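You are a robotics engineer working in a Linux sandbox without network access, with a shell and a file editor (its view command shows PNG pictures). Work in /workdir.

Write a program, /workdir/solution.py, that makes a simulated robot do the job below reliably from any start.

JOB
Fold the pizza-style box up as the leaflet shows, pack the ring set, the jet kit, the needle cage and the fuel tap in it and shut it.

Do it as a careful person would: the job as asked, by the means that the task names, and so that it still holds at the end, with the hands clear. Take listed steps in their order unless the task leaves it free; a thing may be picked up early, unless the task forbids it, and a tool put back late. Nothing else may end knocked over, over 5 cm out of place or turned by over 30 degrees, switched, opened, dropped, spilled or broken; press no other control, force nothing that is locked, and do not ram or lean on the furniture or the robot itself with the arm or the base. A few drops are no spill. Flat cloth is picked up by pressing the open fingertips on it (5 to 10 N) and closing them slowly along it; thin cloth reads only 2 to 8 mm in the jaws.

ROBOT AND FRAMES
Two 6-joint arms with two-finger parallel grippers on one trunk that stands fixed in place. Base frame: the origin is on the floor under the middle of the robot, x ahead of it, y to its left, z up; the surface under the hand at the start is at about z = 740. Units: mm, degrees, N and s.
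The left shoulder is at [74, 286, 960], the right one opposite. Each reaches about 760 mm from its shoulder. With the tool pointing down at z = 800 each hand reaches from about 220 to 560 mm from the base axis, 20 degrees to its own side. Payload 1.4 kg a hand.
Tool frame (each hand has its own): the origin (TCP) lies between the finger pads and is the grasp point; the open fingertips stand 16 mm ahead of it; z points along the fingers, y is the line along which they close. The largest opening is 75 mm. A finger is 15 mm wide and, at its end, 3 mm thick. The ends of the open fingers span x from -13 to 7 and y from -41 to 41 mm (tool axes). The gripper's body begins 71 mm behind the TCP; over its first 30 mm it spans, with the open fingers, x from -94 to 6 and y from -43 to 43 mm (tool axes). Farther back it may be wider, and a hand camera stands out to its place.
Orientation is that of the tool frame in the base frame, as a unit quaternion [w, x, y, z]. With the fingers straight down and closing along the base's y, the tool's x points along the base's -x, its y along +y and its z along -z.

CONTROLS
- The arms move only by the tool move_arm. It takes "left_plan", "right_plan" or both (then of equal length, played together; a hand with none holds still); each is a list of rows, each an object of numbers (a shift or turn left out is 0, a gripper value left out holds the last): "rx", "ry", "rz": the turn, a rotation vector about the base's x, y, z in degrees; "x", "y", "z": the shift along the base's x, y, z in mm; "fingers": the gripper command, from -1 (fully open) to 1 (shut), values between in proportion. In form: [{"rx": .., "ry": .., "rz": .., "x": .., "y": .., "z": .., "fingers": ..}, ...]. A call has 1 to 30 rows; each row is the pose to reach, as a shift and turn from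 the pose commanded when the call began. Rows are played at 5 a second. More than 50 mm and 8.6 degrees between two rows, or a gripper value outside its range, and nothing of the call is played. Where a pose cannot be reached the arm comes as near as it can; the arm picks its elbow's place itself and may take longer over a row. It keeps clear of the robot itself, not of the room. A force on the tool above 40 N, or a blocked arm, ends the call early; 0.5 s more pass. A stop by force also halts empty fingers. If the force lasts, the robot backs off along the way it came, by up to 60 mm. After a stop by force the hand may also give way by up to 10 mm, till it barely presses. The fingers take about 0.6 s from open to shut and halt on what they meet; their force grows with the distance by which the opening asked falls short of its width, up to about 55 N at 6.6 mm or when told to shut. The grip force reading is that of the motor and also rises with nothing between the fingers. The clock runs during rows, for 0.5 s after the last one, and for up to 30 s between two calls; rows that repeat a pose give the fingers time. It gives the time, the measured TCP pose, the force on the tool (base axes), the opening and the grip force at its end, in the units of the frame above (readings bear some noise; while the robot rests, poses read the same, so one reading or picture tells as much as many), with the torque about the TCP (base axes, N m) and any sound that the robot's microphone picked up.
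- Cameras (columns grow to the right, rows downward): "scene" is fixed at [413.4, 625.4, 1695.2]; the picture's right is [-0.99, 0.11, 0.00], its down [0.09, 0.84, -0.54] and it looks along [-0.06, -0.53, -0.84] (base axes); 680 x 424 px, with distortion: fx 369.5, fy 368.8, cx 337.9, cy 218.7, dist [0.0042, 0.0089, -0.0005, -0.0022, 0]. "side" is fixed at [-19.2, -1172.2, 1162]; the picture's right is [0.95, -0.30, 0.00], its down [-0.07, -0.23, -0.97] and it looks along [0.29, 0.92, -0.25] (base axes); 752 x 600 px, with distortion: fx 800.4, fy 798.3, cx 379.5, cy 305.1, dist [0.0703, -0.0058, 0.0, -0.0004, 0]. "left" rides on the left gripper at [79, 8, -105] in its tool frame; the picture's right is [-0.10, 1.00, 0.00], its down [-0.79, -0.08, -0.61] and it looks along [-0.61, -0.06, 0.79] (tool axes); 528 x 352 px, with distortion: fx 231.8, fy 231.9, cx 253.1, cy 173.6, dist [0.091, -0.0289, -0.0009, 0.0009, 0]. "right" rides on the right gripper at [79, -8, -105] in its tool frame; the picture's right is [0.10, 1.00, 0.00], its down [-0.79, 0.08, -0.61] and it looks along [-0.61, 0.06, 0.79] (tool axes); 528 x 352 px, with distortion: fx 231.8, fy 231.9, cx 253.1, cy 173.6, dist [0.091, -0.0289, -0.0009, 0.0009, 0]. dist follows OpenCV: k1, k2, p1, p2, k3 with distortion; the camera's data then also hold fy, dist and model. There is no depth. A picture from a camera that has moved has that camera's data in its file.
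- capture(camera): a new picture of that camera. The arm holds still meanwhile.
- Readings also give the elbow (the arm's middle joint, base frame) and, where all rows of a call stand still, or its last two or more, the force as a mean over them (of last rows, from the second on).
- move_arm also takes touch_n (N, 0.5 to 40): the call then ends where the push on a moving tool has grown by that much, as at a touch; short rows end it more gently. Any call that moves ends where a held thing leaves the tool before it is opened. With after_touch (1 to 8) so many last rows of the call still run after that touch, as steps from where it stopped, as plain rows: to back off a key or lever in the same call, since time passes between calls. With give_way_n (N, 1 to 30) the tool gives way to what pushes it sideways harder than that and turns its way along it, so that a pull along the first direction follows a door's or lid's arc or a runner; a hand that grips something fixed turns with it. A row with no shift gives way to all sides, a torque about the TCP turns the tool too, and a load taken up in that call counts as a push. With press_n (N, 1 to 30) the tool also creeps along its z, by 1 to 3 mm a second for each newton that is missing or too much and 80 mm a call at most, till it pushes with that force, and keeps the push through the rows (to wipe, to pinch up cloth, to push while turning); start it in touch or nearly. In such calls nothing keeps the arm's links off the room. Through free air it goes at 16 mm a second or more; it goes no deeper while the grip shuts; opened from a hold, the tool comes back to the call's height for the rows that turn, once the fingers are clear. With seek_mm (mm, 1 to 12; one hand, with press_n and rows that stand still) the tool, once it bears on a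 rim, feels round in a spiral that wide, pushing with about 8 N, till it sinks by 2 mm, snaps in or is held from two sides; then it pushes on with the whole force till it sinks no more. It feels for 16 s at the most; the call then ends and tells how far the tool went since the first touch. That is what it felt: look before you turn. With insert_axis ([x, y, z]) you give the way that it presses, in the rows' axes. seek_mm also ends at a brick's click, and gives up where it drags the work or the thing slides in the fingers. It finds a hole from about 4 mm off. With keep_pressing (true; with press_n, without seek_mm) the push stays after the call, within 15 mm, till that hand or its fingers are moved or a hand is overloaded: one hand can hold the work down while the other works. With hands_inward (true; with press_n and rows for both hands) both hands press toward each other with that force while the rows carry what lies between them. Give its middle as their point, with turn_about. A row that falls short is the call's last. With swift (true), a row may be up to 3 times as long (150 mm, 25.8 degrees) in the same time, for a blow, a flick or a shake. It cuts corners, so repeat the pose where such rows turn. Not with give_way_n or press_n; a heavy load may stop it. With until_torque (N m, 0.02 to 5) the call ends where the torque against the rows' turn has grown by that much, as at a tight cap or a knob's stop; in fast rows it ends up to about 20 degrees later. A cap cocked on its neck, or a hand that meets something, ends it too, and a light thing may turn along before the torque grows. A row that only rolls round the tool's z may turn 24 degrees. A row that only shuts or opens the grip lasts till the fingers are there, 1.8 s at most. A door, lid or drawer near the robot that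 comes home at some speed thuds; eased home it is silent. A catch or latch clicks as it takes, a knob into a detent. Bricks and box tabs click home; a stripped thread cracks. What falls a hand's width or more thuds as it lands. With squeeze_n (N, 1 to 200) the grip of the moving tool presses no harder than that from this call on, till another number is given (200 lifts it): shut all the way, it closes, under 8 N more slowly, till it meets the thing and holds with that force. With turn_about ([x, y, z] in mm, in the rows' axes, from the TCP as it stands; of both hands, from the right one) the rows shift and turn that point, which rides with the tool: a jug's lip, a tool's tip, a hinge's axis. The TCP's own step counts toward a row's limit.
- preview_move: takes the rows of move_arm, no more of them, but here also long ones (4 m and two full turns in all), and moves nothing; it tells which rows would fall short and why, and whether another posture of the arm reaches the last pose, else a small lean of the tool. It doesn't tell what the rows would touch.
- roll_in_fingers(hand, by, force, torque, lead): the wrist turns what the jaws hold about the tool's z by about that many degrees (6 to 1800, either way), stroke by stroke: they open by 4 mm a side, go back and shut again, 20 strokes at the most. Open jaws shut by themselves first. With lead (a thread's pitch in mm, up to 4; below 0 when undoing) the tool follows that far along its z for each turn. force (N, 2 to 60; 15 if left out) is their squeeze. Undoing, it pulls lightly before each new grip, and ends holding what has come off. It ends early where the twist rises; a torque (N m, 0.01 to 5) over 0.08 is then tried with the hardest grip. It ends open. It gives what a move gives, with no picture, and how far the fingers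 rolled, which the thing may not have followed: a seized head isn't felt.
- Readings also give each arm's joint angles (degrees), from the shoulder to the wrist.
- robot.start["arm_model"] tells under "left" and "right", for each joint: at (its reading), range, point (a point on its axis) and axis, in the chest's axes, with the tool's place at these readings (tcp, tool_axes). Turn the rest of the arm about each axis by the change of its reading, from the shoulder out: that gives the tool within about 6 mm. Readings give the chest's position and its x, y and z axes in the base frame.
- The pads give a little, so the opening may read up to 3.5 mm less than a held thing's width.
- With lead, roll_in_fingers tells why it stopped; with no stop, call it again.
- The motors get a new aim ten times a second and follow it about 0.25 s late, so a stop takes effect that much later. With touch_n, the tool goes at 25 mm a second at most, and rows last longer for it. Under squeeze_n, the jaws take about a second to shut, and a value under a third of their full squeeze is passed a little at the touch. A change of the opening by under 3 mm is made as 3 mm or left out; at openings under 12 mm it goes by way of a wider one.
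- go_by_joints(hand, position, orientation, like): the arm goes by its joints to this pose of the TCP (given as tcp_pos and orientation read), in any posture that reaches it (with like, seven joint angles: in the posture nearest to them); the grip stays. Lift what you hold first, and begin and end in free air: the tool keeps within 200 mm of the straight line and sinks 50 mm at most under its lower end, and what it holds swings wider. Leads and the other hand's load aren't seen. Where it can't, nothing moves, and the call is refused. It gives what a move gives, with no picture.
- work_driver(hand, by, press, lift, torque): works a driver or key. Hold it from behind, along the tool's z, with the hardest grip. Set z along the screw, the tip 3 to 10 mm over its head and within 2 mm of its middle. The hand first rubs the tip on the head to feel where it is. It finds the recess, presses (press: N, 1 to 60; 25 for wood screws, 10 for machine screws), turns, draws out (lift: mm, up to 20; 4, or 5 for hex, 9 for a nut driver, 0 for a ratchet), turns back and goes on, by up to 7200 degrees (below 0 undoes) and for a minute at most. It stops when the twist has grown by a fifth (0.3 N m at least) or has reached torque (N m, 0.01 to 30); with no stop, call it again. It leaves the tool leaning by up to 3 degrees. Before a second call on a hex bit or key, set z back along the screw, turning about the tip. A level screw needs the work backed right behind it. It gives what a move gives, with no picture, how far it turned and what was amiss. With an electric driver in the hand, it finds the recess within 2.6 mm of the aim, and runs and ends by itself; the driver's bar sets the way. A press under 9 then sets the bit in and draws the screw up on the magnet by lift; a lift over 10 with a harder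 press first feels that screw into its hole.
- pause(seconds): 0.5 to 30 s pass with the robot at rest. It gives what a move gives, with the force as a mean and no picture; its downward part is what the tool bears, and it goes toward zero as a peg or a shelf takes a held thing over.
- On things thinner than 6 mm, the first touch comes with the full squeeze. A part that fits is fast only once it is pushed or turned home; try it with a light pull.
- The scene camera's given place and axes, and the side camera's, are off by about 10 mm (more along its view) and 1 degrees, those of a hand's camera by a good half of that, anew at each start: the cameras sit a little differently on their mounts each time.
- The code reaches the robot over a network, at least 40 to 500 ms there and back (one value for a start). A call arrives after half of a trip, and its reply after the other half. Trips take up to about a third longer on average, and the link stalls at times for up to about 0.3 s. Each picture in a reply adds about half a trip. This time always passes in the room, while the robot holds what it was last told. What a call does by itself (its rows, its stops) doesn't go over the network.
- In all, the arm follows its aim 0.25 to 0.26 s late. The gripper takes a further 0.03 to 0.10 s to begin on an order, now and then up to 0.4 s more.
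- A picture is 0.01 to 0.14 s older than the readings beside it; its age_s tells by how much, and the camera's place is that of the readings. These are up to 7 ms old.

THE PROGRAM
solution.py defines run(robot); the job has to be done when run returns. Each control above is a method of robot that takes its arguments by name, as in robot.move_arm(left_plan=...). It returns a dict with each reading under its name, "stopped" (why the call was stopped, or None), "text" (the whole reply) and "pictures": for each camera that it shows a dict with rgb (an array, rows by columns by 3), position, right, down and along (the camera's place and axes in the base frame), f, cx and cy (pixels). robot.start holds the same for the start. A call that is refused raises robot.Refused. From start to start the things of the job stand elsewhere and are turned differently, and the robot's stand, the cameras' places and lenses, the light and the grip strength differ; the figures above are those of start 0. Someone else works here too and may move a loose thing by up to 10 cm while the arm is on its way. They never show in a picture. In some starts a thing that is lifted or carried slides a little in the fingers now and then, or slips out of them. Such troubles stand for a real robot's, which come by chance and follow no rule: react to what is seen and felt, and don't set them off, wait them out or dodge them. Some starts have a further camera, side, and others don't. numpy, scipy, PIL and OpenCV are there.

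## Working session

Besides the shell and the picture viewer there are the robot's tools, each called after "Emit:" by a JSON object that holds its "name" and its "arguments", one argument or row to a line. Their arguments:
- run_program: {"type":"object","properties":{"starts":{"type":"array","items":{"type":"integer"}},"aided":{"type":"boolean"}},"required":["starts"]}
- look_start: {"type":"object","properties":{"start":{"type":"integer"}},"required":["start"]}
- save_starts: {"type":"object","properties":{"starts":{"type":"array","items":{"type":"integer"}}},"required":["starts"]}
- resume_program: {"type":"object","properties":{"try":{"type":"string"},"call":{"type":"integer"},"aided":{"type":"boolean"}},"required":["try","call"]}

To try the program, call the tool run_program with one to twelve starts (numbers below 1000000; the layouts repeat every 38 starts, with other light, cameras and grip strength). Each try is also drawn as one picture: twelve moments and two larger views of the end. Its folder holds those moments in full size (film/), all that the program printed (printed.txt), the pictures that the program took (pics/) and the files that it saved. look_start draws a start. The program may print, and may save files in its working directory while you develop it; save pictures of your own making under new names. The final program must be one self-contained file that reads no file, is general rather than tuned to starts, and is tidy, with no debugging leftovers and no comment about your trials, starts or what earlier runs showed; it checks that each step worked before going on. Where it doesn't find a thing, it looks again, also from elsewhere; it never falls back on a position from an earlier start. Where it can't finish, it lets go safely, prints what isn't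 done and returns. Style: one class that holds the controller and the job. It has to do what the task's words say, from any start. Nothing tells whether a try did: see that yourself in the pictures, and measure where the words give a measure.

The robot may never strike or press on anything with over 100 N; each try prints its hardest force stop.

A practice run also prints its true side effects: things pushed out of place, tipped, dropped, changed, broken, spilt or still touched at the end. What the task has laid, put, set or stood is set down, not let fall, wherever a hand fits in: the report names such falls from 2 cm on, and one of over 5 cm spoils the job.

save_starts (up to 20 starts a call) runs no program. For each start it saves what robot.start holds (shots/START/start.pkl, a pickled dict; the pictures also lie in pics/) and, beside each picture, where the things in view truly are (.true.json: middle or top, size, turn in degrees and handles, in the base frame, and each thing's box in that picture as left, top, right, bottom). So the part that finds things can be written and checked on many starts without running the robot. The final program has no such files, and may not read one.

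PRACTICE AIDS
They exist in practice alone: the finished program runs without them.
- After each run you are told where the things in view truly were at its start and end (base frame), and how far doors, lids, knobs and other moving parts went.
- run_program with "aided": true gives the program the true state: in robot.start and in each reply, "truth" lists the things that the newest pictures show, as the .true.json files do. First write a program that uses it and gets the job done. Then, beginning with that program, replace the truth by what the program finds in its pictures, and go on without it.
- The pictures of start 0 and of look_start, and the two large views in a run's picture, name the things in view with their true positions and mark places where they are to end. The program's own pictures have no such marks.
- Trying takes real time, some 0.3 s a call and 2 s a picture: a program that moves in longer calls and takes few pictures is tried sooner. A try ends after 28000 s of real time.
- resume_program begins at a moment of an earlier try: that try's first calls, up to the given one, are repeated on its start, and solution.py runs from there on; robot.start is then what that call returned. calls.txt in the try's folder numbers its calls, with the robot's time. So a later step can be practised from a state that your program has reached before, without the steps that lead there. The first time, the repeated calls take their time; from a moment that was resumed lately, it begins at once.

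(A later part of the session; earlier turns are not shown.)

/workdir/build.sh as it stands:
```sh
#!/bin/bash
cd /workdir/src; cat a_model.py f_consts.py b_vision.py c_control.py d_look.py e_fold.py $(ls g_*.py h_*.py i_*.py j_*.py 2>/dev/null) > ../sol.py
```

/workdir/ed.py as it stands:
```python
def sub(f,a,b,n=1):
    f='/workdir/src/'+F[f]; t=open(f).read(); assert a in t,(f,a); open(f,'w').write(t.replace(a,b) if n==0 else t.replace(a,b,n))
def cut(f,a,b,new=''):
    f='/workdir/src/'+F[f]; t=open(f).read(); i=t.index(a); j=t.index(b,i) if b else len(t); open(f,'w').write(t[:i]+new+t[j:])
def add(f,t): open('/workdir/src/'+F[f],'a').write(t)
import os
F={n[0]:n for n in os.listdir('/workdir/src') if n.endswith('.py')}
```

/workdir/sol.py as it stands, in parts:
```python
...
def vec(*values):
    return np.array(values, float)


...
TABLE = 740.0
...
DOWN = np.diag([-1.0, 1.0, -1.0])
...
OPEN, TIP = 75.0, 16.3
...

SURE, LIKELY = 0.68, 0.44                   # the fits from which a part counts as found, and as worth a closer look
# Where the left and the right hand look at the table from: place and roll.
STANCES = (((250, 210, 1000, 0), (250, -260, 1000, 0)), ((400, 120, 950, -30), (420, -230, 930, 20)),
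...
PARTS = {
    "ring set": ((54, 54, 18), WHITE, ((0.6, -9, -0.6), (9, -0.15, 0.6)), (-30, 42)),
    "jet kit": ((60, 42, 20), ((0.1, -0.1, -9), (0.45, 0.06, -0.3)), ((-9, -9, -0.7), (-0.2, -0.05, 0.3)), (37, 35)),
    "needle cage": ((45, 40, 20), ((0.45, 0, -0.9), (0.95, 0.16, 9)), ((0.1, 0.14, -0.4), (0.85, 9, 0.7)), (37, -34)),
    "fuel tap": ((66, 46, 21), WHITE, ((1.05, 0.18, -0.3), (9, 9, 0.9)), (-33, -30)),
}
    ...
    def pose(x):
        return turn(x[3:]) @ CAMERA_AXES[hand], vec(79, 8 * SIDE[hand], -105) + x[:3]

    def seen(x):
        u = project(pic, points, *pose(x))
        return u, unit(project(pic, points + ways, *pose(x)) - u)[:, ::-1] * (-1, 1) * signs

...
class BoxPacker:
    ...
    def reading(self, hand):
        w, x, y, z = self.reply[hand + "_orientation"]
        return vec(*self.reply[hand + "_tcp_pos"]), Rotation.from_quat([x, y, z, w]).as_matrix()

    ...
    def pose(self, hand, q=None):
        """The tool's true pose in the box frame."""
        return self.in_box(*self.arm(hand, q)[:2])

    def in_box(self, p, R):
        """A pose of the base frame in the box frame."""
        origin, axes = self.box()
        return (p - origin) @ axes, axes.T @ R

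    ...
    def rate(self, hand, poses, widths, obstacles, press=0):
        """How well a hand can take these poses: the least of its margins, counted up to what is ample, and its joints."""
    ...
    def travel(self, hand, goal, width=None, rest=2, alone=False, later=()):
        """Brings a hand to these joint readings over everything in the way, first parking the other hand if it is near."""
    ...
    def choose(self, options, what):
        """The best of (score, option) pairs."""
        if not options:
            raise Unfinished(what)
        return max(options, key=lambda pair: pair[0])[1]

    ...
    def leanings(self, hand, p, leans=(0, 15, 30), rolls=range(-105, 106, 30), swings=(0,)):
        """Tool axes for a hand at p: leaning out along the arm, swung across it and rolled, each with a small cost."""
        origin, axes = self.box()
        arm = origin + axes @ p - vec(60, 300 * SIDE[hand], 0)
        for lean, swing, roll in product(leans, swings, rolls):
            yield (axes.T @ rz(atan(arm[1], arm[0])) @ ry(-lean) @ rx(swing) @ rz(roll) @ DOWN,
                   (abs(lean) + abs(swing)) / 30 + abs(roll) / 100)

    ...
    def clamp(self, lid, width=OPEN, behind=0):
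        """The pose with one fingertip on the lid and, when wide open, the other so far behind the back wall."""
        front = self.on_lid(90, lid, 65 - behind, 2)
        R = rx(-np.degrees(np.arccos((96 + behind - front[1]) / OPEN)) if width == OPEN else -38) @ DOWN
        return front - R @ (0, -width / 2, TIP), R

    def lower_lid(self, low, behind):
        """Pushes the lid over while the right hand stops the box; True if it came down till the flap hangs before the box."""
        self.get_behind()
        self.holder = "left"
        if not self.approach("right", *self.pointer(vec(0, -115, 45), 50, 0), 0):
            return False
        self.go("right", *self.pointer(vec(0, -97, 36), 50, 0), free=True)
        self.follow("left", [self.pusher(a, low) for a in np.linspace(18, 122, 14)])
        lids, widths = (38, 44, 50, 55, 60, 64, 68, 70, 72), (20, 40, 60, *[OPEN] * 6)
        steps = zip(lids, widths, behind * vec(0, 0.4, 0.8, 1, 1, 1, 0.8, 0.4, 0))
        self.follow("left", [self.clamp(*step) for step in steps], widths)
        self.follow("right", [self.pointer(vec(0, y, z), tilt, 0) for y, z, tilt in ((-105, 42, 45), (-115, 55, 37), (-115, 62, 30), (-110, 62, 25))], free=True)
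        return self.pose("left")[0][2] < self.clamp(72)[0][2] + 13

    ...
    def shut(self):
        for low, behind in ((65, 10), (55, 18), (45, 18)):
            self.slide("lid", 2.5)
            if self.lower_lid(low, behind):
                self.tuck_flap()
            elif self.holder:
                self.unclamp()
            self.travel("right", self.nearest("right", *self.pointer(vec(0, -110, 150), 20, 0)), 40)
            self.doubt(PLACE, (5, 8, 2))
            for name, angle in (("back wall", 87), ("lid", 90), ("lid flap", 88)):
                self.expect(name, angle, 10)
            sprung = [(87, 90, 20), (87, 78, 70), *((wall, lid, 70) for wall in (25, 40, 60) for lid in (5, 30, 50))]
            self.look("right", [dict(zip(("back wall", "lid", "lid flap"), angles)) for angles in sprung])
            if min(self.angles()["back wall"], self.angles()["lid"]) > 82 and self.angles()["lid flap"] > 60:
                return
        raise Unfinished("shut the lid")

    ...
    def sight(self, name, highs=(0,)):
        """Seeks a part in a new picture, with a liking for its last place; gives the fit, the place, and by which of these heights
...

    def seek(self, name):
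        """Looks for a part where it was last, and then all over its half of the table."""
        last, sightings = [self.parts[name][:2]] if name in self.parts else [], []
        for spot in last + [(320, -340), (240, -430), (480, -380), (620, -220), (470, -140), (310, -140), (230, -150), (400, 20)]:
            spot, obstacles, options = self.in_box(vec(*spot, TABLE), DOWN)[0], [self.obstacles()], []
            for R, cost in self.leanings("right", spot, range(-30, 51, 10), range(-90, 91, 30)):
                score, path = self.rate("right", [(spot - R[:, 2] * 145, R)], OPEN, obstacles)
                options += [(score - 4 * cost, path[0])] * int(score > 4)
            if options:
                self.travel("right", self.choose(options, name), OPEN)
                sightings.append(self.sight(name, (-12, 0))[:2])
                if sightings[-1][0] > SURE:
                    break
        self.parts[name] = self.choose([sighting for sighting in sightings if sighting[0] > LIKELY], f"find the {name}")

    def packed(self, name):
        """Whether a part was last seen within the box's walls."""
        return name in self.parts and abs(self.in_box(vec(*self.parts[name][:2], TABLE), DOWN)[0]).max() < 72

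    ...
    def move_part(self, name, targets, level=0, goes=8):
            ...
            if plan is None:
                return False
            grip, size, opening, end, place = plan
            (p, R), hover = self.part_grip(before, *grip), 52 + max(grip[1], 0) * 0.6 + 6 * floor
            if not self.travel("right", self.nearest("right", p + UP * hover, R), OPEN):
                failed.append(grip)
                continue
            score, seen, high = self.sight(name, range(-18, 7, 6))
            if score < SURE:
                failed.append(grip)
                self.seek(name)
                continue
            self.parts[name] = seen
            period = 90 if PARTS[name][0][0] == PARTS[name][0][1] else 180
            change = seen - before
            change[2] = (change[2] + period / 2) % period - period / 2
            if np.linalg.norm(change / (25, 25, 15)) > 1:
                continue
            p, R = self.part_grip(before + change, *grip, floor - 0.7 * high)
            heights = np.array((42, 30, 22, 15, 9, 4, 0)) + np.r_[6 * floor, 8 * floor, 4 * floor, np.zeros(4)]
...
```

```bash
cd /workdir; python3 - <<'E'
from ed import *
cut('i','    def seek(self, name):','    def packed(','''    def seek(self, name, glimpses=()):
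        """Looks for a part where it was last, all over its half of the table, and straight at whatever is a little like it."""
        spots, sightings, done = [*([self.parts[name][:2]] if name in self.parts else []), *glimpses, *SPOTS], [], []
        while spots and len(done) < 2 * len(SPOTS):
            done.append(spots.pop(0))
            spot, obstacles, options = self.in_box(vec(*done[-1], TABLE), DOWN)[0], [self.obstacles()], []
            for R, cost in self.leanings("right", spot, range(-30, 51, 10), range(-90, 91, 30)):
                score, path = self.rate("right", [(spot - R[:, 2] * 145, R)], OPEN, obstacles)
                options += [(score - 4 * cost, path[0])] * int(score > 4)
            if options:
                self.travel("right", self.choose(options, name), OPEN)
                score, place, _ = self.sight(name, (-12, 0))
                sightings.append((score, place))
                if score > SURE:
                    break
                if score > FAINT and cdist([place[:2]], done).min() > 35:
                    spots.insert(0, place[:2])
        self.parts[name] = self.choose([sighting for sighting in sightings if sighting[0] > LIKELY], f"find the {name}")

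''')
sub('i','''            if score < SURE:
                failed.append(grip)
                self.seek(name)
''','''            if score < SURE:
                failed.append(grip)
                self.seek(name, [seen[:2]] if score > FAINT else [])
''')
sub('f','''SURE, LIKELY = 0.68, 0.44                   # the fits from which a part counts as found, and as worth a closer look
''','''SURE, LIKELY, FAINT = 0.68, 0.44, 0.22     # the fits from which a part counts as found, as worth reaching for, and as worth a look
# Where the right hand seeks a part that is not in its place.
SPOTS = ((320, -340), (240, -430), (205, -290), (480, -380), (620, -220), (470, -140), (310, -140), (230, -150), (400, 20))
''')
sub('h','sprung = [(87, 90, 20), (87, 78, 70), ','sprung = [(87, 78, 70), ')
sub('h','''        lids, widths = (38, 44, 50, 55, 60, 64, 68, 70, 72), (20, 40, 60, *[OPEN] * 6)
        steps = zip(lids, widths, behind * vec(0, 0.4, 0.8, 1, 1, 1, 0.8, 0.4, 0))''','''        lids, widths = (38, 44, 50, 54, 57, 60, 64, 68, 72), (20, 40, 60, *[OPEN] * 6)
        steps = zip(lids, widths, behind * vec(0, 0.4, 0.8, 1, 1, 1, 0.7, 0.35, 0))''')
E
./build.sh; python3 - <<'E'
from sol import *
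class S(BoxPacker):
    def __init__(s): pass
s=S()
for b in (10,18):
  for lids,f in (((38, 44, 50, 55, 60, 64, 68, 70, 72),(0, 0.4, 0.8, 1, 1, 1, 0.8, 0.4, 0)),((38, 44, 50, 54, 57, 60, 64, 68, 72),(0, 0.4, 0.8, 1, 1, 1, 0.7, 0.35, 0))):
    W=(20,40,60,*[OPEN]*6)
    print(b,[tuple(s.clamp(l,w,b*k)[0][1:].round().astype(int).tolist()) for l,w,k in zip(lids,W,f)])
E
grep -n "lower_lid" runs/*084*/printed.txt 2>/dev/null | head -5; ls runs | tail -15; cat lg.sh; cat dev.py
```

```text
10 [(72, 110), (78, 97), (84, 84), (88, 73), (86, 72), (84, 70), (81, 69), (76, 69), (72, 69)]
10 [(72, 110), (78, 97), (84, 84), (88, 73), (87, 73), (86, 72), (81, 71), (76, 71), (72, 69)]
18 [(72, 110), (80, 95), (89, 80), (95, 70), (93, 69), (91, 68), (87, 67), (79, 69), (72, 69)]
18 [(72, 110), (80, 95), (89, 80), (95, 70), (94, 69), (93, 69), (86, 69), (79, 70), (72, 69)]
081_start74
082_start85
083_start85
084_start123
084_start130
084_start70
084_start79
084_start83
084_start84
084_start87
084_start88
084_start89
084_start93
084_start96
084_start97
#!/bin/bash
# lg.sh dir pattern : compact log
grep -E "${2:-.}" /workdir/runs/$1/log.txt | sed -E 's/ a\[[^]]*\]//; s/\[.stopped in row ([0-9]+) \((right|left) hand\): (.{12}).*/STOP \1 \3/; s/ [0-9]+s / /' | cut -c1-${3:-140}
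from sol import *
import sol,pickle,time,json,inspect,copy
np.set_printoptions(precision=1,suppress=True,linewidth=200)
SH={'left side':'LS','right side':'RS','left front ear':'LFE','right front ear':'RFE','left back ear':'LBE','right back ear':'RBE','front wall':'FW','wall top':'WT','inner wall':'IW','back wall':'BW','lid':'LID','left lid wing':'LW','right lid wing':'RW','lid flap':'FL'}
def log(*a):
    with open('log.txt','a') as f: print(' '.join(' '.join(map(str,a)).split()).replace('[ ','['),file=f)
class Spy:
    def __init__(s,r): s.r=r; s.n=0; s.start=r.start; s.Refused=r.Refused; s.truth={}; s.take(r.start)
    def take(s,rep):
        s.now={t['name']:t for t in rep.get('truth',[])}; s.truth.update(s.now); return rep
    def __getattr__(s,k):
        def f(**kw):
            s.n+=1; return s.take(getattr(s.r,k)(**kw))
        return f
def outline(s,name,pic,sc=2):
    im=cv2.resize(pic['rgb'],None,fx=sc,fy=sc,interpolation=cv2.INTER_CUBIC); R,c,_=s.camera(name); A,S=s.panels()
    for P,Rp,t in zip(OUTLINES,A,S):
        Q=np.vstack([np.linspace(a,b,max(2,int(np.linalg.norm(a-b)/2))) for a,b in zip(P,np.roll(P,-1,0))])
        X=np.c_[Q,np.full(len(Q),3.*(((c-t)@Rp)[2]>1.5))]@Rp.T+t; vis=cast(A,S,c,X)[1]>.985
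        for u in project(pic,X[vis&(((X-c)@R)[:,2]>20)],R,c).clip(-999,2000): cv2.circle(im,tuple(int(v) for v in ((u+.5)*sc-.5)*16),8,(255,0,0),-1,cv2.LINE_AA,4)
    return im[...,::-1]
def caller(): return next((f.function for f in inspect.stack(0)[2:] if f.function not in('follow','go','play','steer','look','fit','approach','gauge')),'')
def slim(r): return {k:v for k,v in r.items() if k not in('pictures','truth')}
class Dev(BoxPacker):
    aid=False
    def __init__(s,robot):
        super().__init__(Spy(robot)); s.old={}; log('start',time.strftime('%H:%M:%S'))
    def tang(s,t=None):
        t=s.robot.truth if t is None else t; return {k:t['pizza-style box '+k]['now'] for k in SH if 'pizza-style box '+k in t}
    def tbox(s):
        b=s.robot.truth.get('pizza-style box'); return b and vec(*b['centre'][:2],b['yaw'])
    def usetruth(s):
        s.state[PLACE]=s.tbox(); s.cov[PLACE]=0; s.cov[:,PLACE]=0; s.cov[PLACE,PLACE]=.5
        for k,v in s.tang(s.robot.now).items(): s.expect(k,v,.5)
    def status(s):
        b=s.robot.truth.get('pizza-style box'); t=s.tang(); ch={k:v for k,v in t.items() if abs(v-s.old.get(k,0))>1.4}; s.old.update(ch); out='|'
        if b and abs(s.tbox()-s.old.get('box',0)).max()>1.5: s.old['box']=s.tbox(); out+=f" {b['centre'][0]:.0f} {b['centre'][1]:.0f} {b['yaw']:.0f}"
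        if b and b['tilt']: out+=' t%d'%b['tilt']
        for k in PARTS:
            if k in s.robot.now:
                v=vec(*s.robot.now[k]['centre'],s.robot.now[k]['yaw'],s.robot.now[k]['tilt'])
                if k in s.old and abs(v-s.old[k]).max()>2.5: out+=f' {k[:4]}{v.round()}'.replace('. ',' ').replace('.]',']')
                if k not in s.old or abs(v-s.old[k]).max()>2.5: s.old[k]=v
        return out+' '+' '.join(f'{SH[k]}={v:.0f}' for k,v in ch.items())
    def play(s,paths,*a,**k):
        tag=caller(); ok=super().play(paths,*a,**k); L=s.reply; msg=f"{s.robot.n} {L['t']:.0f}s {tag}"; B=s.box()[1]
        for h in paths:
            p,R=s.pose(h); g,G=s.pose(h,s.aim[h]); msg+=f" {h[0]}:{p.round()} e{(p-g).round()} a{turn_of(R@G.T).round()} F{(vec(*L[h+'_force'])@B).round()} w{L[h+'_width']:.0f}/{L[h+'_finger_force']:.0f} D{np.linalg.norm(s.sent[h][0]-s.reading(h)[0]):.0f}".replace('. ',' ').replace('.]',']').replace('-0 ','0 ').replace('-0]','0]')
        extra=[l[:130] for l in L['text'].split('\n') if not l.startswith(('t:','left_','right_','chest','left joints allow','head pan','right joints allow','stops so far'))]
        log(msg,s.status(),extra or ''); return ok
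    def sight(s,name,*a):
        r=super().sight(name,*a); log('sight',name,round(float(r[0]),2),None if r[1] is None else r[1].round(),r[2]); return r
    def gauge(s,hand,shares):
        r=super().gauge(hand,shares); log('GO',*shares,round(sum(s.angles()[n] for n in shares))); return r
    def capture(s,name):
        pic=super().capture(name); s.shot=s.robot.n
        if name in HANDS: pickle.dump(dict(name=name,tag=caller(),pic=pic,me=s.dump(),reply=slim(s.reply),box=s.tbox(),ang=s.tang(s.robot.now),truth=s.robot.now,known=s.robot.truth),open(f'look{s.robot.n:03d}.pkl','wb'))
        return pic
    def locate(s,name,pic,*a,**k):
        if s.aid: s.usetruth()
        before=s.pose(name)[0]; r=super().locate(name,pic,*a,**k); t=s.tang(s.robot.now); be=None if s.tbox() is None else s.state[PLACE]-s.tbox()
        log(s.robot.n,' look',name[0],f'{s.fitted:.2f}','' if r else 'LOST','d',(s.pose(name)[0]-before).round(),*(['boxerr',be.round()] if be is not None and abs(be/(5,5,1.5)).max()>1 else []),*[f'{SH[k]}~{s.angles()[k]:.0f}({v:.0f})' for k,v in t.items() if abs(v-s.angles()[k])>3.5],s.status())
        cv2.imwrite(f'look{s.robot.n:03d}.jpg',outline(s,name,pic,1.5)); return r
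    def choose(s,options,what):
        o=super().choose(options,what)
        if what=='see the box': s.fitted=o[2]
        if what not in('see the box','find a place for the box'): log('  choose',what,len(options),round(max(x[0] for x in options),1),*[np.round(x[0]) if isinstance(x,tuple) and np.ndim(x[0])==1 else x[:3] if isinstance(x,tuple) else round(x) if isinstance(x,float) else x for x in [*o,*getattr(o[0],'args',[])[1:2]] if isinstance(x,(str,float,int,tuple))])
        return o
    def dump(s): return copy.deepcopy({k:v for k,v in s.__dict__.items() if k not in('robot','reply')})
    def mark(s,name):
        pickle.dump((s.dump(),s.robot.n,s.robot.truth,slim(s.reply)),open(f'{name}.pkl','wb')); log('MARK',name,'call',s.robot.n,f"{s.reply['t']:.0f}s",time.strftime('%H:%M:%S'),s.tbox(),*[f'{SH[k]}={v:.0f}' for k,v in s.tang().items() if abs(v)>2])
    def load_me(s,d):
        s.__dict__.update(copy.deepcopy(d))
        if len(s.state)==50: k=np.r_[0:24,36:50]; s.state=s.state[k]; s.cov=s.cov[np.ix_(k,k)]; s.leaflet=np.zeros((0,3))
    def restore(s,f):
        d,s.robot.n,t,s.reply=pickle.load(open('/workdir/runs/'+f+'.pkl','rb')); s.load_me(d); s.robot.truth={**t,**s.robot.truth}
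    def relook(s,f):
        d=pickle.load(open('/workdir/runs/'+f+'.pkl','rb')); s.load_me(d['me']); s.reply=d['reply']; s.robot.n=int(f[-3:]); s.robot.truth={**d['truth'],**s.robot.truth}; s.robot.now=d['truth']; s.locate(d['name'],d['pic'])
    def snap(s,*cams):
        for c in cams:
            pic=s.capture(c); keep=s.state.copy(),s.cov.copy(); s.usetruth(); cv2.imwrite(f'look{s.robot.n:03d}.jpg',outline(s,c,pic,1.5) if c in HANDS else pic['rgb'][...,::-1]); s.state,s.cov=keep
    def attempt(s,*actions):
        import traceback
        try:
            for f in actions: f()
            s.mark(f.__name__); s.ok=getattr(s,'ok',[])+[f.__name__]; return True
        except Unfinished as e: log('FAIL',f.__name__,e)
        except Exception: log('CRASH',traceback.format_exc())
        return False
    def job(s,first=None,last=None):
        on=first is None
        for f in s.steps().values():
            on=on or f.__name__==first
            if on and not (s.attempt(f) or s.attempt(s.search,f)): log('END FAIL',f.__name__); s.attempt(s.retire); return
            if f.__name__==last: return log('END ok')
        s.attempt(s.retire); log('END ok')
```

```bash
cd /workdir; for d in runs/07[789]_* runs/08[0-4]_*; do grep -E " lower_lid l:" $d/log.txt | awk -v d=$(basename $d) 'NR%2==0{print d, $0}' | sed -E 's/ a\[[^]]*\]//; s/ [0-9]+s / /; s/lower_lid //' | cut -c1-150; done | head -70
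```

```text
077_start106 398 l:[0 67 78] e[0 -5 9] F[-7 3 3] w75/1 D15 | 391 -10 -10 need[417 -58 753 81 0] RBE=90 LID=60
077_start41 386 l:[1 68 76] e[1 -4 7] F[-8 1 3] w75/0 D12 | RBE=90 LID=61
077_start43 450 l:[1 67 78] e[1 -4 8] F[-7 2 3] w75/0 D13 | jet [350 42 753 83 0] ring[345 -24 752 83 0] RBE=90 LID=62 ['head pan, tilt: [3.6, 66.3]']
077_start44 400 l:[-1 68 86] e[-1 -4 16] F[-7 5 9] w75/0 D21 | fuel[403 36 753 85 0] jet [340 41 753 85 0] need[403 -28 753 -97 0] RBE=90 LID=57
077_start44 411 l:[-1 68 75] e[-1 -3 6] F[-7 3 3] w75/0 D10 | 368 9 -5 fuel[403 33 753 85 0] jet [340 38 753 85 0] need[403 -31 753 -97 0] ring[337 -2
077_start76 382 l:[0 67 76] e[0 -5 6] F[-7 2 3] w75/0 D12 | need[411 -32 753 -97 0] LID=64
077_start77 433 l:[1 66 75] e[1 -6 5] F[-7 1 3] w75/0 D11 | 385 12 -7 fuel[421 36 753 -98 0] need[420 -29 753 84 0] ring[353 -19 752 -6 0] LID=66
077_start78 447 l:[1 68 78] e[1 -4 8] F[-7 1 4] w75/0 D13 | RBE=90 LID=62
077_start80 358 l:[0 66 75] e[0 -5 6] F[-6 2 3] w75/0 D12 | jet [349 44 753 82 0] need[409 -45 753 82 0] RBE=90 LID=67
077_start86 372 l:[1 67 77] e[1 -5 8] F[-7 2 3] w75/0 D13 | WT=89 LID=64 FL=67
077_start91 455 l:[1 67 76] e[1 -5 7] F[-8 2 3] w75/0 D14 | 441 -6 -8 LID=63
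078_start100 378 l:[0 66 75] e[0 -5 6] F[-7 2 3] w75/0 D11 | LID=64
078_start52 384 l:[1 66 76] e[1 -5 7] F[-6 2 3] w75/0 D12 | need[409 -27 753 -97 0] LID=64
078_start55 412 l:[1 67 77] e[1 -4 8] F[-7 2 3] w75/0 D13 | 391 9 -6 LID=62
078_start57 475 l:[0 66 76] e[0 -6 7] F[-7 2 3] w75/0 D12 | RBE=90 LID=65
078_start59 397 l:[2 66 78] e[2 -6 8] F[-7 2 3] w75/1 D14 | 380 16 -6 need[412 -20 753 -98 0] LID=62
078_start60 389 l:[0 67 77] e[0 -4 7] F[-8 2 3] w75/1 D13 | LID=65
078_start61 398 l:[2 67 77] e[2 -5 7] F[-7 1 2] w75/0 D13 | RBE=90 LID=60 FL=65
078_start63 372 l:[0 66 74] e[0 -6 5] F[-6 2 2] w75/0 D11 | jet [423 30 753 -99 0] need[415 -43 753 -98 0] fuel[342 -30 753 -98 0] LID=66
078_start63 391 l:[0 70 70] e[0 -1 0] F[-6 2 0] w75/0 D5 |
078_start64 414 l:[0 66 75] e[0 -5 6] F[-6 1 2] w75/0 D11 | LID=65 ['head pan, tilt: [9.7, 61.7]']
078_start65 408 l:[0 67 75] e[0 -4 6] F[-7 2 3] w75/0 D11 | need[401 -46 753 -97 0] IW=90 LID=63
078_start94 376 l:[0 67 76] e[0 -5 7] F[-7 3 3] w75/1 D12 | RBE=90 LID=66
079_start66 350 l:[0 66 76] e[0 -5 7] F[-7 2 3] w75/1 D12 | 364 -1 -8 RBE=90 IW=89 LID=63
079_start67 386 l:[0 67 77] e[0 -4 8] F[-7 2 3] w74/0 D12 | need[397 -34 753 -97 0] LID=62
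079_start69 416 l:[1 67 74] e[1 -4 5] F[-6 2 3] w75/0 D10 | need[408 -46 753 81 0] RBE=90 LID=64
079_start71 386 l:[-2 67 86] e[-2 -4 17] F[-5 5 9] w74/0 D21 | LID=58
079_start71 397 l:[-1 67 76] e[-1 -4 7] F[-6 3 3] w75/0 D12 | ring[354 54 752 -96 0] need[412 -27 753 83 0] fuel[340 -17 753 83 0] BW=90 LID=66
079_start72 401 l:[0 67 77] e[0 -5 7] F[-7 1 4] w75/1 D13 | LID=60
079_start73 428 l:[1 67 78] e[1 -5 9] F[-8 2 4] w75/0 D14 | LID=62
079_start74 390 l:[-1 69 87] e[-1 -3 17] F[-4 5 8] w75/0 D22 | RBE=90 LID=57
079_start74 412 l:[1 70 97] e[1 -2 27] F[-4 5 11] w74/0 D33 | 388 0 -11 LID=56
079_start74 427 l:[-1 62 97] e[-1 -10 28] F[-7 3 13] w74/0 D35 | ring[369 48 752 -100 0] jet [436 27 753 78 0] BW=90 LID=70
079_start74 438 l:[1 59 97] e[1 -13 27] F[-7 2 9] w74/0 D35 | BW=90 LID=80
079_start74 449 l:[2 58 97] e[2 -14 28] F[-7 3 11] w74/0 D36 | BW=90 LID=80
079_start75 380 l:[-1 67 77] e[-1 -5 7] F[-6 1 3] w75/0 D13 | LID=63
079_start92 440 l:[0 66 77] e[0 -6 7] F[-7 2 3] w75/0 D12 | LID=61
081_start74 390 l:[-2 72 74] e[-2 0 5] F[-2 2 -2] w75/0 D12 | RBE=90 LID=68
083_start85 432 l:[-1 74 74] e[-1 3 4] F[-6 3 3] w75/0 D9 | LID=64
084_start123 405 l:[0 74 76] e[0 2 6] F[-4 1 2] w75/0 D11 | ring[344 57 752 -6 0] need[403 -30 753 -98 0] fuel[333 -22 753 -96 0] RBE=90 LID=60
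084_start123 424 l:[1 71 69] e[1 -1 0] F[1 1 -3] w75/0 D16 |
084_start123 443 l:[1 72 68] e[1 0 -1] F[1 1 -3] w75/0 D17 |
084_start70 375 l:[-1 74 72] e[-1 2 3] F[-8 3 3] w75/0 D8 | WT=91 LID=62 FL=67
084_start79 413 l:[-1 71 72] e[-1 0 3] F[-2 2 -1] w75/0 D12 | LID=67
084_start83 360 l:[0 72 73] e[0 0 4] F[-7 4 3] w74/0 D9 | 385 13 -6 RBE=90 LID=65
084_start84 400 l:[0 73 75] e[0 1 5] F[-1 3 -2] w75/0 D9 | RBE=90 LID=62
084_start87 390 l:[0 71 74] e[0 0 5] F[-7 3 2] w75/0 D10 | WT=87 LID=63
084_start88 412 l:[0 74 75] e[0 2 6] F[-2 2 -2] w75/0 D10 | 390 0 -9 RBE=90 IW=90 LID=62
084_start89 402 l:[1 72 74] e[1 1 4] F[-8 2 2] w75/0 D10 | 385 4 -9 RBE=90 LID=65
084_start93 484 l:[0 72 75] e[0 1 5] F[-2 1 -3] w75/0 D10 | RBE=90 LID=58
084_start96 401 l:[2 72 76] e[2 1 6] F[-7 4 2] w75/0 D12 | 386 -9 -9 RBE=90 LID=61
084_start97 416 l:[1 75 78] e[1 3 8] F[-2 2 -1] w74/0 D8 | ring[382 57 752 171 0] jet [447 41 753 -99 0] LID=64
084_start97 435 l:[4 69 84] e[4 -2 15] F[-3 0 0] w75/0 D9 | fuel[368 -26 753 -96 0] BW=84 LID=68
084_start97 446 l:[3 70 82] e[3 -2 12] F[-3 1 0] w75/0 D10 | WT=89 BW=84 LID=70
084_start97 469 l:[3 69 96] e[3 -2 27] F[-3 3 3] w75/0 D15 | 408 1 -10 ring[386 44 752 170 0] jet [451 26 753 -101 0] need[441 -45 753 -101 0] fuel[37
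084_start97 480 l:[5 68 85] e[5 -3 16] F[-4 1 0] w75/0 D8 | 409 -1 -10 ring[388 41 752 169 0] jet [452 23 753 -101 0] WT=88 BW=84 LID=67
084_start97 491 l:[3 70 85] e[3 -1 16] F[-3 3 2] w75/0 D10 | LBE=90 BW=85 LID=65
```

```bash
cd /workdir; cat src/c_control.py
```

```text
# ---------------------------------------------------------------- the controller and the job

# What is estimated: the box's pose, each arm's joint and place errors, and the creases' angles.
BOX, PLACE = np.arange(6), np.array([0, 1, 5])
ERRORS = {"left": np.arange(6, 15), "right": np.arange(15, 24)}
ANGLE = {name: 24 + i for i, name in enumerate(CREASES)}
DOUBT = np.r_[30, 30, 0.3, 0.05, 0.05, 8, np.tile([1.2, 1.5, 1.5, 2.5, 2.5, 2.5, 2, 2, 2], 2), np.full(len(CREASES), 0.2)]


class Unfinished(Exception):
    """A step of the job could not be done."""


class BoxPacker:
    def __init__(self, robot):
        self.robot, self.reply = robot, robot.start
        self.state, self.cov = np.zeros(len(DOUBT)), np.diag(DOUBT ** 2)
        self.state[:3] = 400, 100, TABLE
        self.mount = {h: (CAMERA_AXES[h], vec(79, 8 * SIDE[h], -105)) for h in HANDS}
        self.sent = {h: self.reading(h) for h in HANDS}     # the pose last commanded
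        self.aim = {h: self.joints(h) for h in HANDS}       # the joint readings last aimed at
        self.way = {h: np.zeros(6) for h in HANDS}          # the way each joint last went
        self.load = {h: np.zeros(6) for h in HANDS}         # the push last asked for, and its place in the tool frame
        self.adrift = dict.fromkeys(HANDS, 0.0)             # the variance that a stop has left in the commanded joints
        self.holder = None                                  # the hand that holds the box still
        self.stage, self.stations = None, {}                # the station that the box is at, and the stations that had to be shifted
        self.enough = dict.fromkeys(HANDS, 0.43)            # the share of edges that must fit in a hand's next look
        self.locked = False                                 # whether the front wall's tabs are home
        self.table = vec(150, -600)                         # the near edge and the right end of the table
        self.room = np.zeros((0, 2))                        # places well within the table's edges
        self.leaflet = np.zeros((0, 3))                     # points on the leaflet's face
        self.parts = {}                                     # where each part was last seen or set down
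        self.blue = {}                                      # the table's hues in each camera

    # ------------------------------------------------------------ where things are

    def reading(self, hand):
        w, x, y, z = self.reply[hand + "_orientation"]
        return vec(*self.reply[hand + "_tcp_pos"]), Rotation.from_quat([x, y, z, w]).as_matrix()

    def joints(self, hand):
        return inverse(hand, *self.reading(hand))[0]

    def width(self, hand):
        return self.reply[hand + "_width"]

    def box(self):
        return self.state[:3].copy(), rz(self.state[5]) @ ry(self.state[4]) @ rx(self.state[3])

    def angles(self):
        return {name: self.state[i] for name, i in ANGLE.items()}

    def arm(self, hand, q=None):
        """Like forward, but where the arm truly is when its joints read q."""
        error = self.state[ERRORS[hand]]
        p, R, places, axes = forward(hand, (self.joints(hand) - SLACK * self.way[hand] if q is None else q) + error[:6])
        return p + error[6:], R, places + error[6:], axes

    def pose(self, hand, q=None):
        """The tool's true pose in the box frame."""
        return self.in_box(*self.arm(hand, q)[:2])

    def in_box(self, p, R):
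        """A pose of the base frame in the box frame."""
        origin, axes = self.box()
        return (p - origin) @ axes, axes.T @ R

    def solve(self, hand, p, R):
        """The joint readings for a true pose in the box frame, and their room."""
        (origin, axes), error = self.box(), self.state[ERRORS[hand]]
        q = inverse(hand, origin + axes @ p - error[6:], axes @ R)
        return q[0] - error[:6], q[1]

    def doubt(self, indices, spread):
        self.cov[indices, indices] += np.square(spread)

    def expect(self, name, angle, spread):
        """Forgets what was known about a crease's angle."""
        i = ANGLE[name]
        self.state[i], self.cov[i], self.cov[:, i] = angle, 0, 0
        self.cov[i, i] = spread ** 2

    # ------------------------------------------------------------ moving

    def give(self, hand, q, load):
        """How far the joints yield to a push (box frame) at a place on the tool."""
        p, R, places, axes = forward(hand, q)
        return np.degrees(np.cross(axes, p + R @ load[3:] - places) @ (self.box()[1] @ load[:3]) / 1000 / STIFFNESS)

    def commands(self, hand, path, loads, rows):
        """The poses to command so that the soft joints, with their friction and the load, follow a path."""
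        poses, last, way = [], self.joints(hand) - SLACK * self.way[hand], np.zeros(6)
        for i in range(rows):
            q, load = path[min(i, len(path) - 1)], loads[min(i, len(loads) - 1)]
            moves = abs(q - last) > 0.05
            way, last = np.where(moves, np.sign(q - last), way), np.where(moves, q, last)
            places, give = forward(hand, q)[2], self.give(hand, q, load)
            burden = 0.022 * np.linalg.norm((places[3] + places[4] - 2 * places[1])[:2]) / 2 - give[1]
            command = q + SAG + (FRICTION + SLACK + vec(0, 0.1, 0, 0, 0, 0) * abs(burden)) * way + give
            poses.append(forward(hand, np.clip(command, LIMITS[:, 0] + 0.5, LIMITS[:, 1] - 0.5))[:2])
        self.aim[hand], self.load[hand], self.way[hand] = q, load, np.where(way != 0, way, self.way[hand])
        return poses

    def listen(self, reply):
        """Notes the click of the front wall's tabs, with whatever reply it comes."""
        self.locked = self.locked or "click" in reply["text"]
        return reply

    def send(self, **arguments):
        self.reply = self.listen(self.robot.move_arm(**arguments))
        if self.reply["stopped"]:
            self.resume(*HANDS)

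    def play(self, paths, widths={}, loads={}, rest=1, free=False, **options):
        """Plays paths of joint readings with their openings and loads; False if the robot cut them short."""
        rows, start = max(map(len, paths.values())) + rest, {h: self.joints(h) for h in paths}
        poses = {h: [self.sent[h]] + self.commands(h, path, np.atleast_2d(loads.get(h, self.load[h])), rows)
                 for h, path in paths.items()}
        steps = []
        for i in range(rows):
            moves = {h: (*P[i], P[i + 1][0] - P[i][0], turn_of(P[i + 1][1] @ P[i][1].T)) for h, P in poses.items()}
            n = 1 + int(max(max(np.linalg.norm(shift) / 49, np.linalg.norm(rot) / 8.5) for _, _, shift, rot in moves.values()))
            steps += [(i, {h: (p + shift * k / n, turn(rot * k / n) @ R) for h, (p, R, shift, rot) in moves.items()})
                      for k in range(1, n + 1)]
        whole = True
        while steps and whole:
            part, steps, plans = steps[:30], steps[30:], {}
            before = dict(self.sent)
            for h in paths:
                (p0, R0), plans[h + "_plan"] = self.sent[h], []
                for i, step in part:
                    row = dict(zip(("x", "y", "z", "rx", "ry", "rz"), np.r_[step[h][0] - p0, turn_of(step[h][1] @ R0.T)].tolist()))
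                    if widths.get(h) is not None:
                        row["fingers"] = float(np.clip(1 - 2 * np.take(widths[h], i, mode="clip") / OPEN, -1, 1))
                    plans[h + "_plan"].append(row)
                self.sent[h] = part[-1][1][h]
            self.send(**plans, **options)
            short = re.search(r"out of reach.*?row (\d+).*?short by ([\d.]+)", self.reply["text"])
            whole = not (self.reply["stopped"] or short)
            if short and not self.reply["stopped"]:
                for h in paths:
                    (p, R), (p1, _) = ([before[h]] + [step[h] for _, step in part])[int(short[1]) - 1:][:2]
                    self.resume(h)
                    self.sent[h] = p + (p1 - p) * max(0, 1 - float(short[2]) / (np.linalg.norm(p1 - p) + 0.1)), R
        for h in paths:
            moved = np.minimum(abs(self.joints(h) - start[h]), 30)
            self.doubt(ERRORS[h][:6], np.sqrt(0.003 * moved + 0.0001 * moved ** 2) + np.minimum(moved, 0.3) * vec(2, 2, 2, 4, 4, 4) / 10)
            if free and rest and np.linalg.norm(self.sent[h][0] - self.reading(h)[0]) > 45:
                self.resume(h)
                whole = False
            if free and whole and rest and self.adrift[h] > 0.01:
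                gain = self.adrift[h] / (self.adrift[h] + 0.05 + 0.1 * (moved.max() > 12))
                short = (self.aim[h] + SLACK * self.way[h] - self.joints(h)) * (moved > 0.1)
                self.sent[h] = forward(h, inverse(h, *self.sent[h])[0] - gain * short)[:2]
                self.adrift[h] *= 1 - gain
        return whole

    def follow(self, hand, poses, width=None, load=None, **options):
        """Moves one hand through poses in the box frame."""
        return self.play({hand: [self.nearest(hand, *pose) for pose in poses]}, {hand: width},
                         {} if load is None else {hand: load}, **options)

    def grip(self, hand, width, squeeze=200):
        """Moves the fingers alone and returns their opening."""
        self.send(**{hand + "_plan": [{"fingers": 1 - 2 * width / OPEN}]}, squeeze_n=squeeze)
        return self.width(hand)

    def resume(self, *hands):
        """Takes up the measured poses as the commanded ones, as the robot does after a stop."""
        for h in hands:
            self.sent[h], self.aim[h], self.adrift[h], self.load[h] = self.reading(h), self.joints(h), 4.0, np.zeros(6)

    def steer(self, hand, poses, widths, loads, ends):
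        """Like follow, but in parts that end at these rows; each part makes up for the lag that the last one left."""
        offset = np.zeros(3)
        for a, b in zip((0, *ends), (*ends, len(poses))):
            self.follow(hand, [(p + offset, R) for p, R in poses[a:b]], widths[a:b], loads[a:b])
            offset = np.clip(offset + 0.7 * (poses[b - 1][0] - self.pose(hand)[0]), -10, 10)

    def line(self, start, end, step=30):
        (p0, R0), (p, R) = start, end
        rot = turn_of(R @ R0.T)
        n = 1 + int(max(np.linalg.norm(p - p0), 5 * np.linalg.norm(rot)) / step)
        return [(p0 + (p - p0) * k / n, turn(rot * k / n) @ R0) for k in range(1, n + 1)]

    def go(self, hand, p, R, width=None, load=None, step=30, **options):
        return self.follow(hand, self.line(self.pose(hand, self.aim[hand]), (p, R), step), width, load, **options)

    def insist(self, hand, pose, width=None):
        """Goes to a pose with no load, taking the move up again where the robot stops it."""
        return any(self.go(hand, *pose, width, np.zeros(6), free=True) for _ in range(4))

    def nearest(self, hand, p, R):
        """Joint readings that put the tool at p, leaning it outward from R as far as that needs."""
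        q, room = self.solve(hand, p, R)
        if room > 0:
            return q
        level = self.box()[1].T @ forward(hand, q)[3][1]
        tries = [self.solve(hand, p, turn(-level * lean) @ R) for lean in range(0, 61, 4)]
        return next((q for q, room in tries if room > 2), max(tries, key=lambda t: t[1])[0])

    # ------------------------------------------------------------ keeping clear

    def obstacles(self, angles={}, touched=()):
        """The raised panels, with these angles changed, and the parts: axes, shifts, bounds, rim points, and which may be touched."""
        blocks = []
        for i, (R, shift) in enumerate(zip(*frames({**self.angles(), **angles}))):
            rim = RIMS[i] @ R.T + shift
            if rim[:, 2].max() > 6:
                blocks.append((R, shift, LOW[i], HIGH[i], NAMES[i] in touched, rim))
        for name, place in self.parts.items():
            if name not in touched:
                (shift, R), corner = self.in_box(vec(*place[:2], TABLE), rz(place[2])), vec(*PARTS[name][0]) * (0.5, 0.5, 1)
                rim = np.array(list(product((-1, -0.5, 0, 0.5, 1), (-1, 0, 1), (1,)))) * corner @ R.T + shift
                blocks.append((R, shift, corner * (-1, -1, 0), corner, False, rim))
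        *columns, rims = zip(*blocks, (np.eye(3), np.zeros(3), LOW[0] - 99 * UP, HIGH[0] - 99 * UP, False, -99 * UP[None]))
        return (*map(np.array, columns), np.vstack(rims), np.repeat(columns[-1], [len(rim) for rim in rims]))

    def clearance(self, hand, q, width, obstacles):
        """The room round a hand to the table, the box and what stands near; the fingers' ends need less."""
        p, R = self.pose(hand, q)
        axes, shifts, low, high, touched, rims, rim_touched = obstacles
        own = hand_points(width)
        points, rims = own @ R.T + p, (rims - p) @ R
        room = (points[8:, 2] + np.interp(own[8:, 2], (-20, 10), (0, 12))).min()
        gaps = box_distance((points - shifts[:, None]) @ axes, low[:, None], high[:, None])
        for gap, z, touch in ((gaps, own[:, 2], touched[:, None]), (hand_distance(rims, width) - CARD / 2, rims[:, 2], rim_touched)):
            room = min(room, (gap + np.where(touch, np.interp(z, (-45, -15), (3, 25)), np.interp(z, (-30, 10), (-4, 0)))).min())
        centres, radii = balls(hand, q)
        return min(room, body_gap(hand, q, width), (cdist(self.leaflet, centres) - radii).min(initial=99) - 10)

    def rate(self, hand, poses, widths, obstacles, press=0):
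        """How well a hand can take these poses: the least of its margins, counted up to what is ample, and its joints."""
        path, worst = [], 12
        for pose in poses:
            q, room = self.solve(hand, *pose)
            path.append(q)
            worst = min(worst, room * 1.5 - 3)
            if worst <= 0:
                return worst, path
        for i, q in enumerate(path):
            width = np.take(widths, i, mode="clip")
            worst = worst > 0 and min(worst, self.clearance(hand, q, width, obstacles[min(i, len(obstacles) - 1)]))
            if press and worst > 0:
                worst = min(worst, body_gap(hand, q + self.give(hand, q, vec(0, 0, -press, 0, 0, TIP)), width))
        return worst, path

    def route(self, hand, goal, height):
        """Joint path up to a height, across and down to the goal."""
        ends = []
        for q in (self.aim[hand], goal):
            p, R = self.pose(hand, q)
            n = int(np.ceil(max(0, height - p[2]) / 35))
            ends.append([q] + [self.nearest(hand, p + UP * (height - p[2]) * k / n, R) for k in range(1, n + 1)])
        a, b = ends[0][-1], ends[1][-1]
        (p0, R0), (p1, R1) = forward(hand, a)[:2], forward(hand, b)[:2]
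        n = 1 + int(max(np.linalg.norm(p1 - p0) / 42, np.linalg.norm(turn_of(R1 @ R0.T)) / 7.5, abs(b - a).max() / 8))
        across = list(np.linspace(a, b, n + 1)[1:])
        return ends[0][1:] + across + ends[1][-2::-1], across[:-1]

    def park(self, hand):
        pose = self.in_box(vec(300, 400 * SIDE[hand], TABLE + 190), ry(-15) @ DOWN)
        self.travel(hand, self.nearest(hand, *pose), rest=0, alone=True)

    def make_room(self, hand, path):
        """Parks the other hand if it is near this hand's path."""
        other = OTHER[hand]
        if min(gap_between(balls(hand, q), balls(other, self.aim[other])) for q in path) < 70:
            self.let_go()
            self.park(other)

    def travel(self, hand, goal, width=None, rest=2, alone=False, later=()):
        """Brings a hand to these joint readings over everything in the way, first parking the other hand if it is near."""
        if self.holder == hand:
            self.holder = None
        opening = self.width(hand) if width is None else width
        near = np.linalg.norm(self.pose(hand, goal)[0] - self.pose(hand)[0]) < 80 and abs(goal - self.aim[hand]).max() < 30
        best, obstacles = None, self.obstacles()
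        for height in (0,) * bool(near) + (85, 120, 170, 230, 290):
            path, across = self.route(hand, goal, height)
            room = min([25] + [self.clearance(hand, q, max(opening, self.width(hand)), obstacles) for q in across])
            if best is None or room > best[0]:
                best = room, path
            if room > 10:
                break
        path = best[1]
        if not alone and self.holder is None:
            self.make_room(hand, [*path, *later])
        widths = None if width is None else [self.width(hand)] * min(2, len(path) - 1) + [width]
        return self.play({hand: path}, {hand: widths}, {hand: np.zeros(6)}, rest=rest, free=True)
```

```bash
cd /workdir; python3 - <<'E'
from ed import *
sub('b','(-30, 42)),','(-30, 43)),')
sub('b','(37, 35)),','(-34, -25)),')
sub('b','(37, -34)),','(37, 45)),')
sub('b','(-33, -30)),','(35, -22)),')
sub('h','return self.pose("left")[0][2] < self.clamp(72)[0][2] + 13','return self.pose("left")[0][2] - self.clamp(72)[0][2] + self.lag("left") < 31')
sub('c','''    def box(self):''','''    def lag(self, hand):
        """How far a hand is from where it was sent."""
        return np.linalg.norm(self.sent[hand][0] - self.reading(hand)[0])

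    def box(self):''')
sub('c','np.linalg.norm(self.sent[h][0] - self.reading(h)[0]) > 45','self.lag(h) > 45')
E
./build.sh; time OMP_NUM_THREADS=1 python3 sim.py $(seq 0 37) 2>&1 | cut -c1-220
```

```text
0 19s MARK retire [380. 10. -8.] 646 ['END ok'] !!=[]
1 18s MARK retire [380. 10. -8.] 627 ['END ok'] !!=[]
2 21s MARK retire [380. 10. -8.] 647 ['END ok'] !!=[]
3 20s MARK retire [380. 10. -8.] 639 ['END ok'] !!=[]
4 20s MARK retire [380. 10. -8.] 620 ['END ok'] !!=[]
5 21s MARK retire [380. 10. -8.] 647 ['END ok'] !!=[]
6 21s MARK retire [380. 10. -8.] 667 ['END ok'] !!=[]
7 20s MARK retire [380. 10. -8.] 616 ['END ok'] !!=[]
8 21s MARK retire [380. 10. -8.] 642 ['END ok'] !!=[]
9 20s MARK retire [380. 10. -8.] 648 ['END ok'] !!=[]
10 19s MARK retire [380. 10. -8.] 658 ['END ok'] !!=[]
11 18s MARK retire [380. 10. -8.] 635 ['END ok'] !!=[]
12 22s MARK retire [380. 10. -8.] 650 ['END ok'] !!=[]
13 25s MARK retire [380. 10. -8.] 662 ['END ok'] !!=[]
14 23s MARK retire [380. 10. -8.] 635 ['END ok'] !!=[]
15 22s MARK retire [420. 3.8 -8. ] 703 ['END ok'] !!=[]
16 20s MARK retire [380. 10. -8.] 645 ['END ok'] !!=[]
17 20s MARK retire [380. 10. -8.] 652 ['END ok'] !!=[]
18 20s MARK retire [380. 10. -8.] 646 ['END ok'] !!=[]
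19 20s MARK retire [380. 10. -8.] 646 ['END ok'] !!=[]
20 21s MARK retire [380. 10. -8.] 635 ['END ok'] !!=[]
21 21s MARK retire [380. 10. -8.] 633 ['END ok'] !!=[]
22 21s MARK retire [380. 10. -8.] 641 ['END ok'] !!=[]
23 21s MARK retire [380. 10. -8.] 641 ['END ok'] !!=[]
24 19s MARK retire [380. 10. -8.] 651 ['END ok'] !!=[]
25 18s MARK retire [380. 10. -8.] 642 ['END ok'] !!=[]
26 22s MARK retire [380. 10. -8.] 661 ['END ok'] !!=[]
27 21s MARK retire [380. 10. -8.] 636 ['END ok'] !!=[]
28 21s MARK retire [380. 10. -8.] 623 ['END ok'] !!=[]
29 22s MARK retire [380. 10. -8.] 656 ['END ok'] !!=[]
30 24s MARK retire [380. 10. -8.] 695 ['END ok'] !!=[]
31 22s MARK retire [380. 10. -8.] 644 ['END ok'] !!=[]
32 19s MARK retire [380. 10. -8.] 657 ['END ok'] !!=[]
33 18s MARK retire [380. 10. -8.] 632 ['END ok'] !!=[]
34 20s MARK retire [380. 10. -8.] 640 ['END ok'] !!=[]
35 21s MARK retire [380. 10. -8.] 655 ['END ok'] !!=[]
36 23s MARK retire [380. 10. -8.] 636 ['END ok'] !!=[]
37 22s MARK retire [380. 10. -8.] 635 ['END ok'] !!=[]
real	6m32.450s
user	12m55.297s
sys	0m2.287s
```

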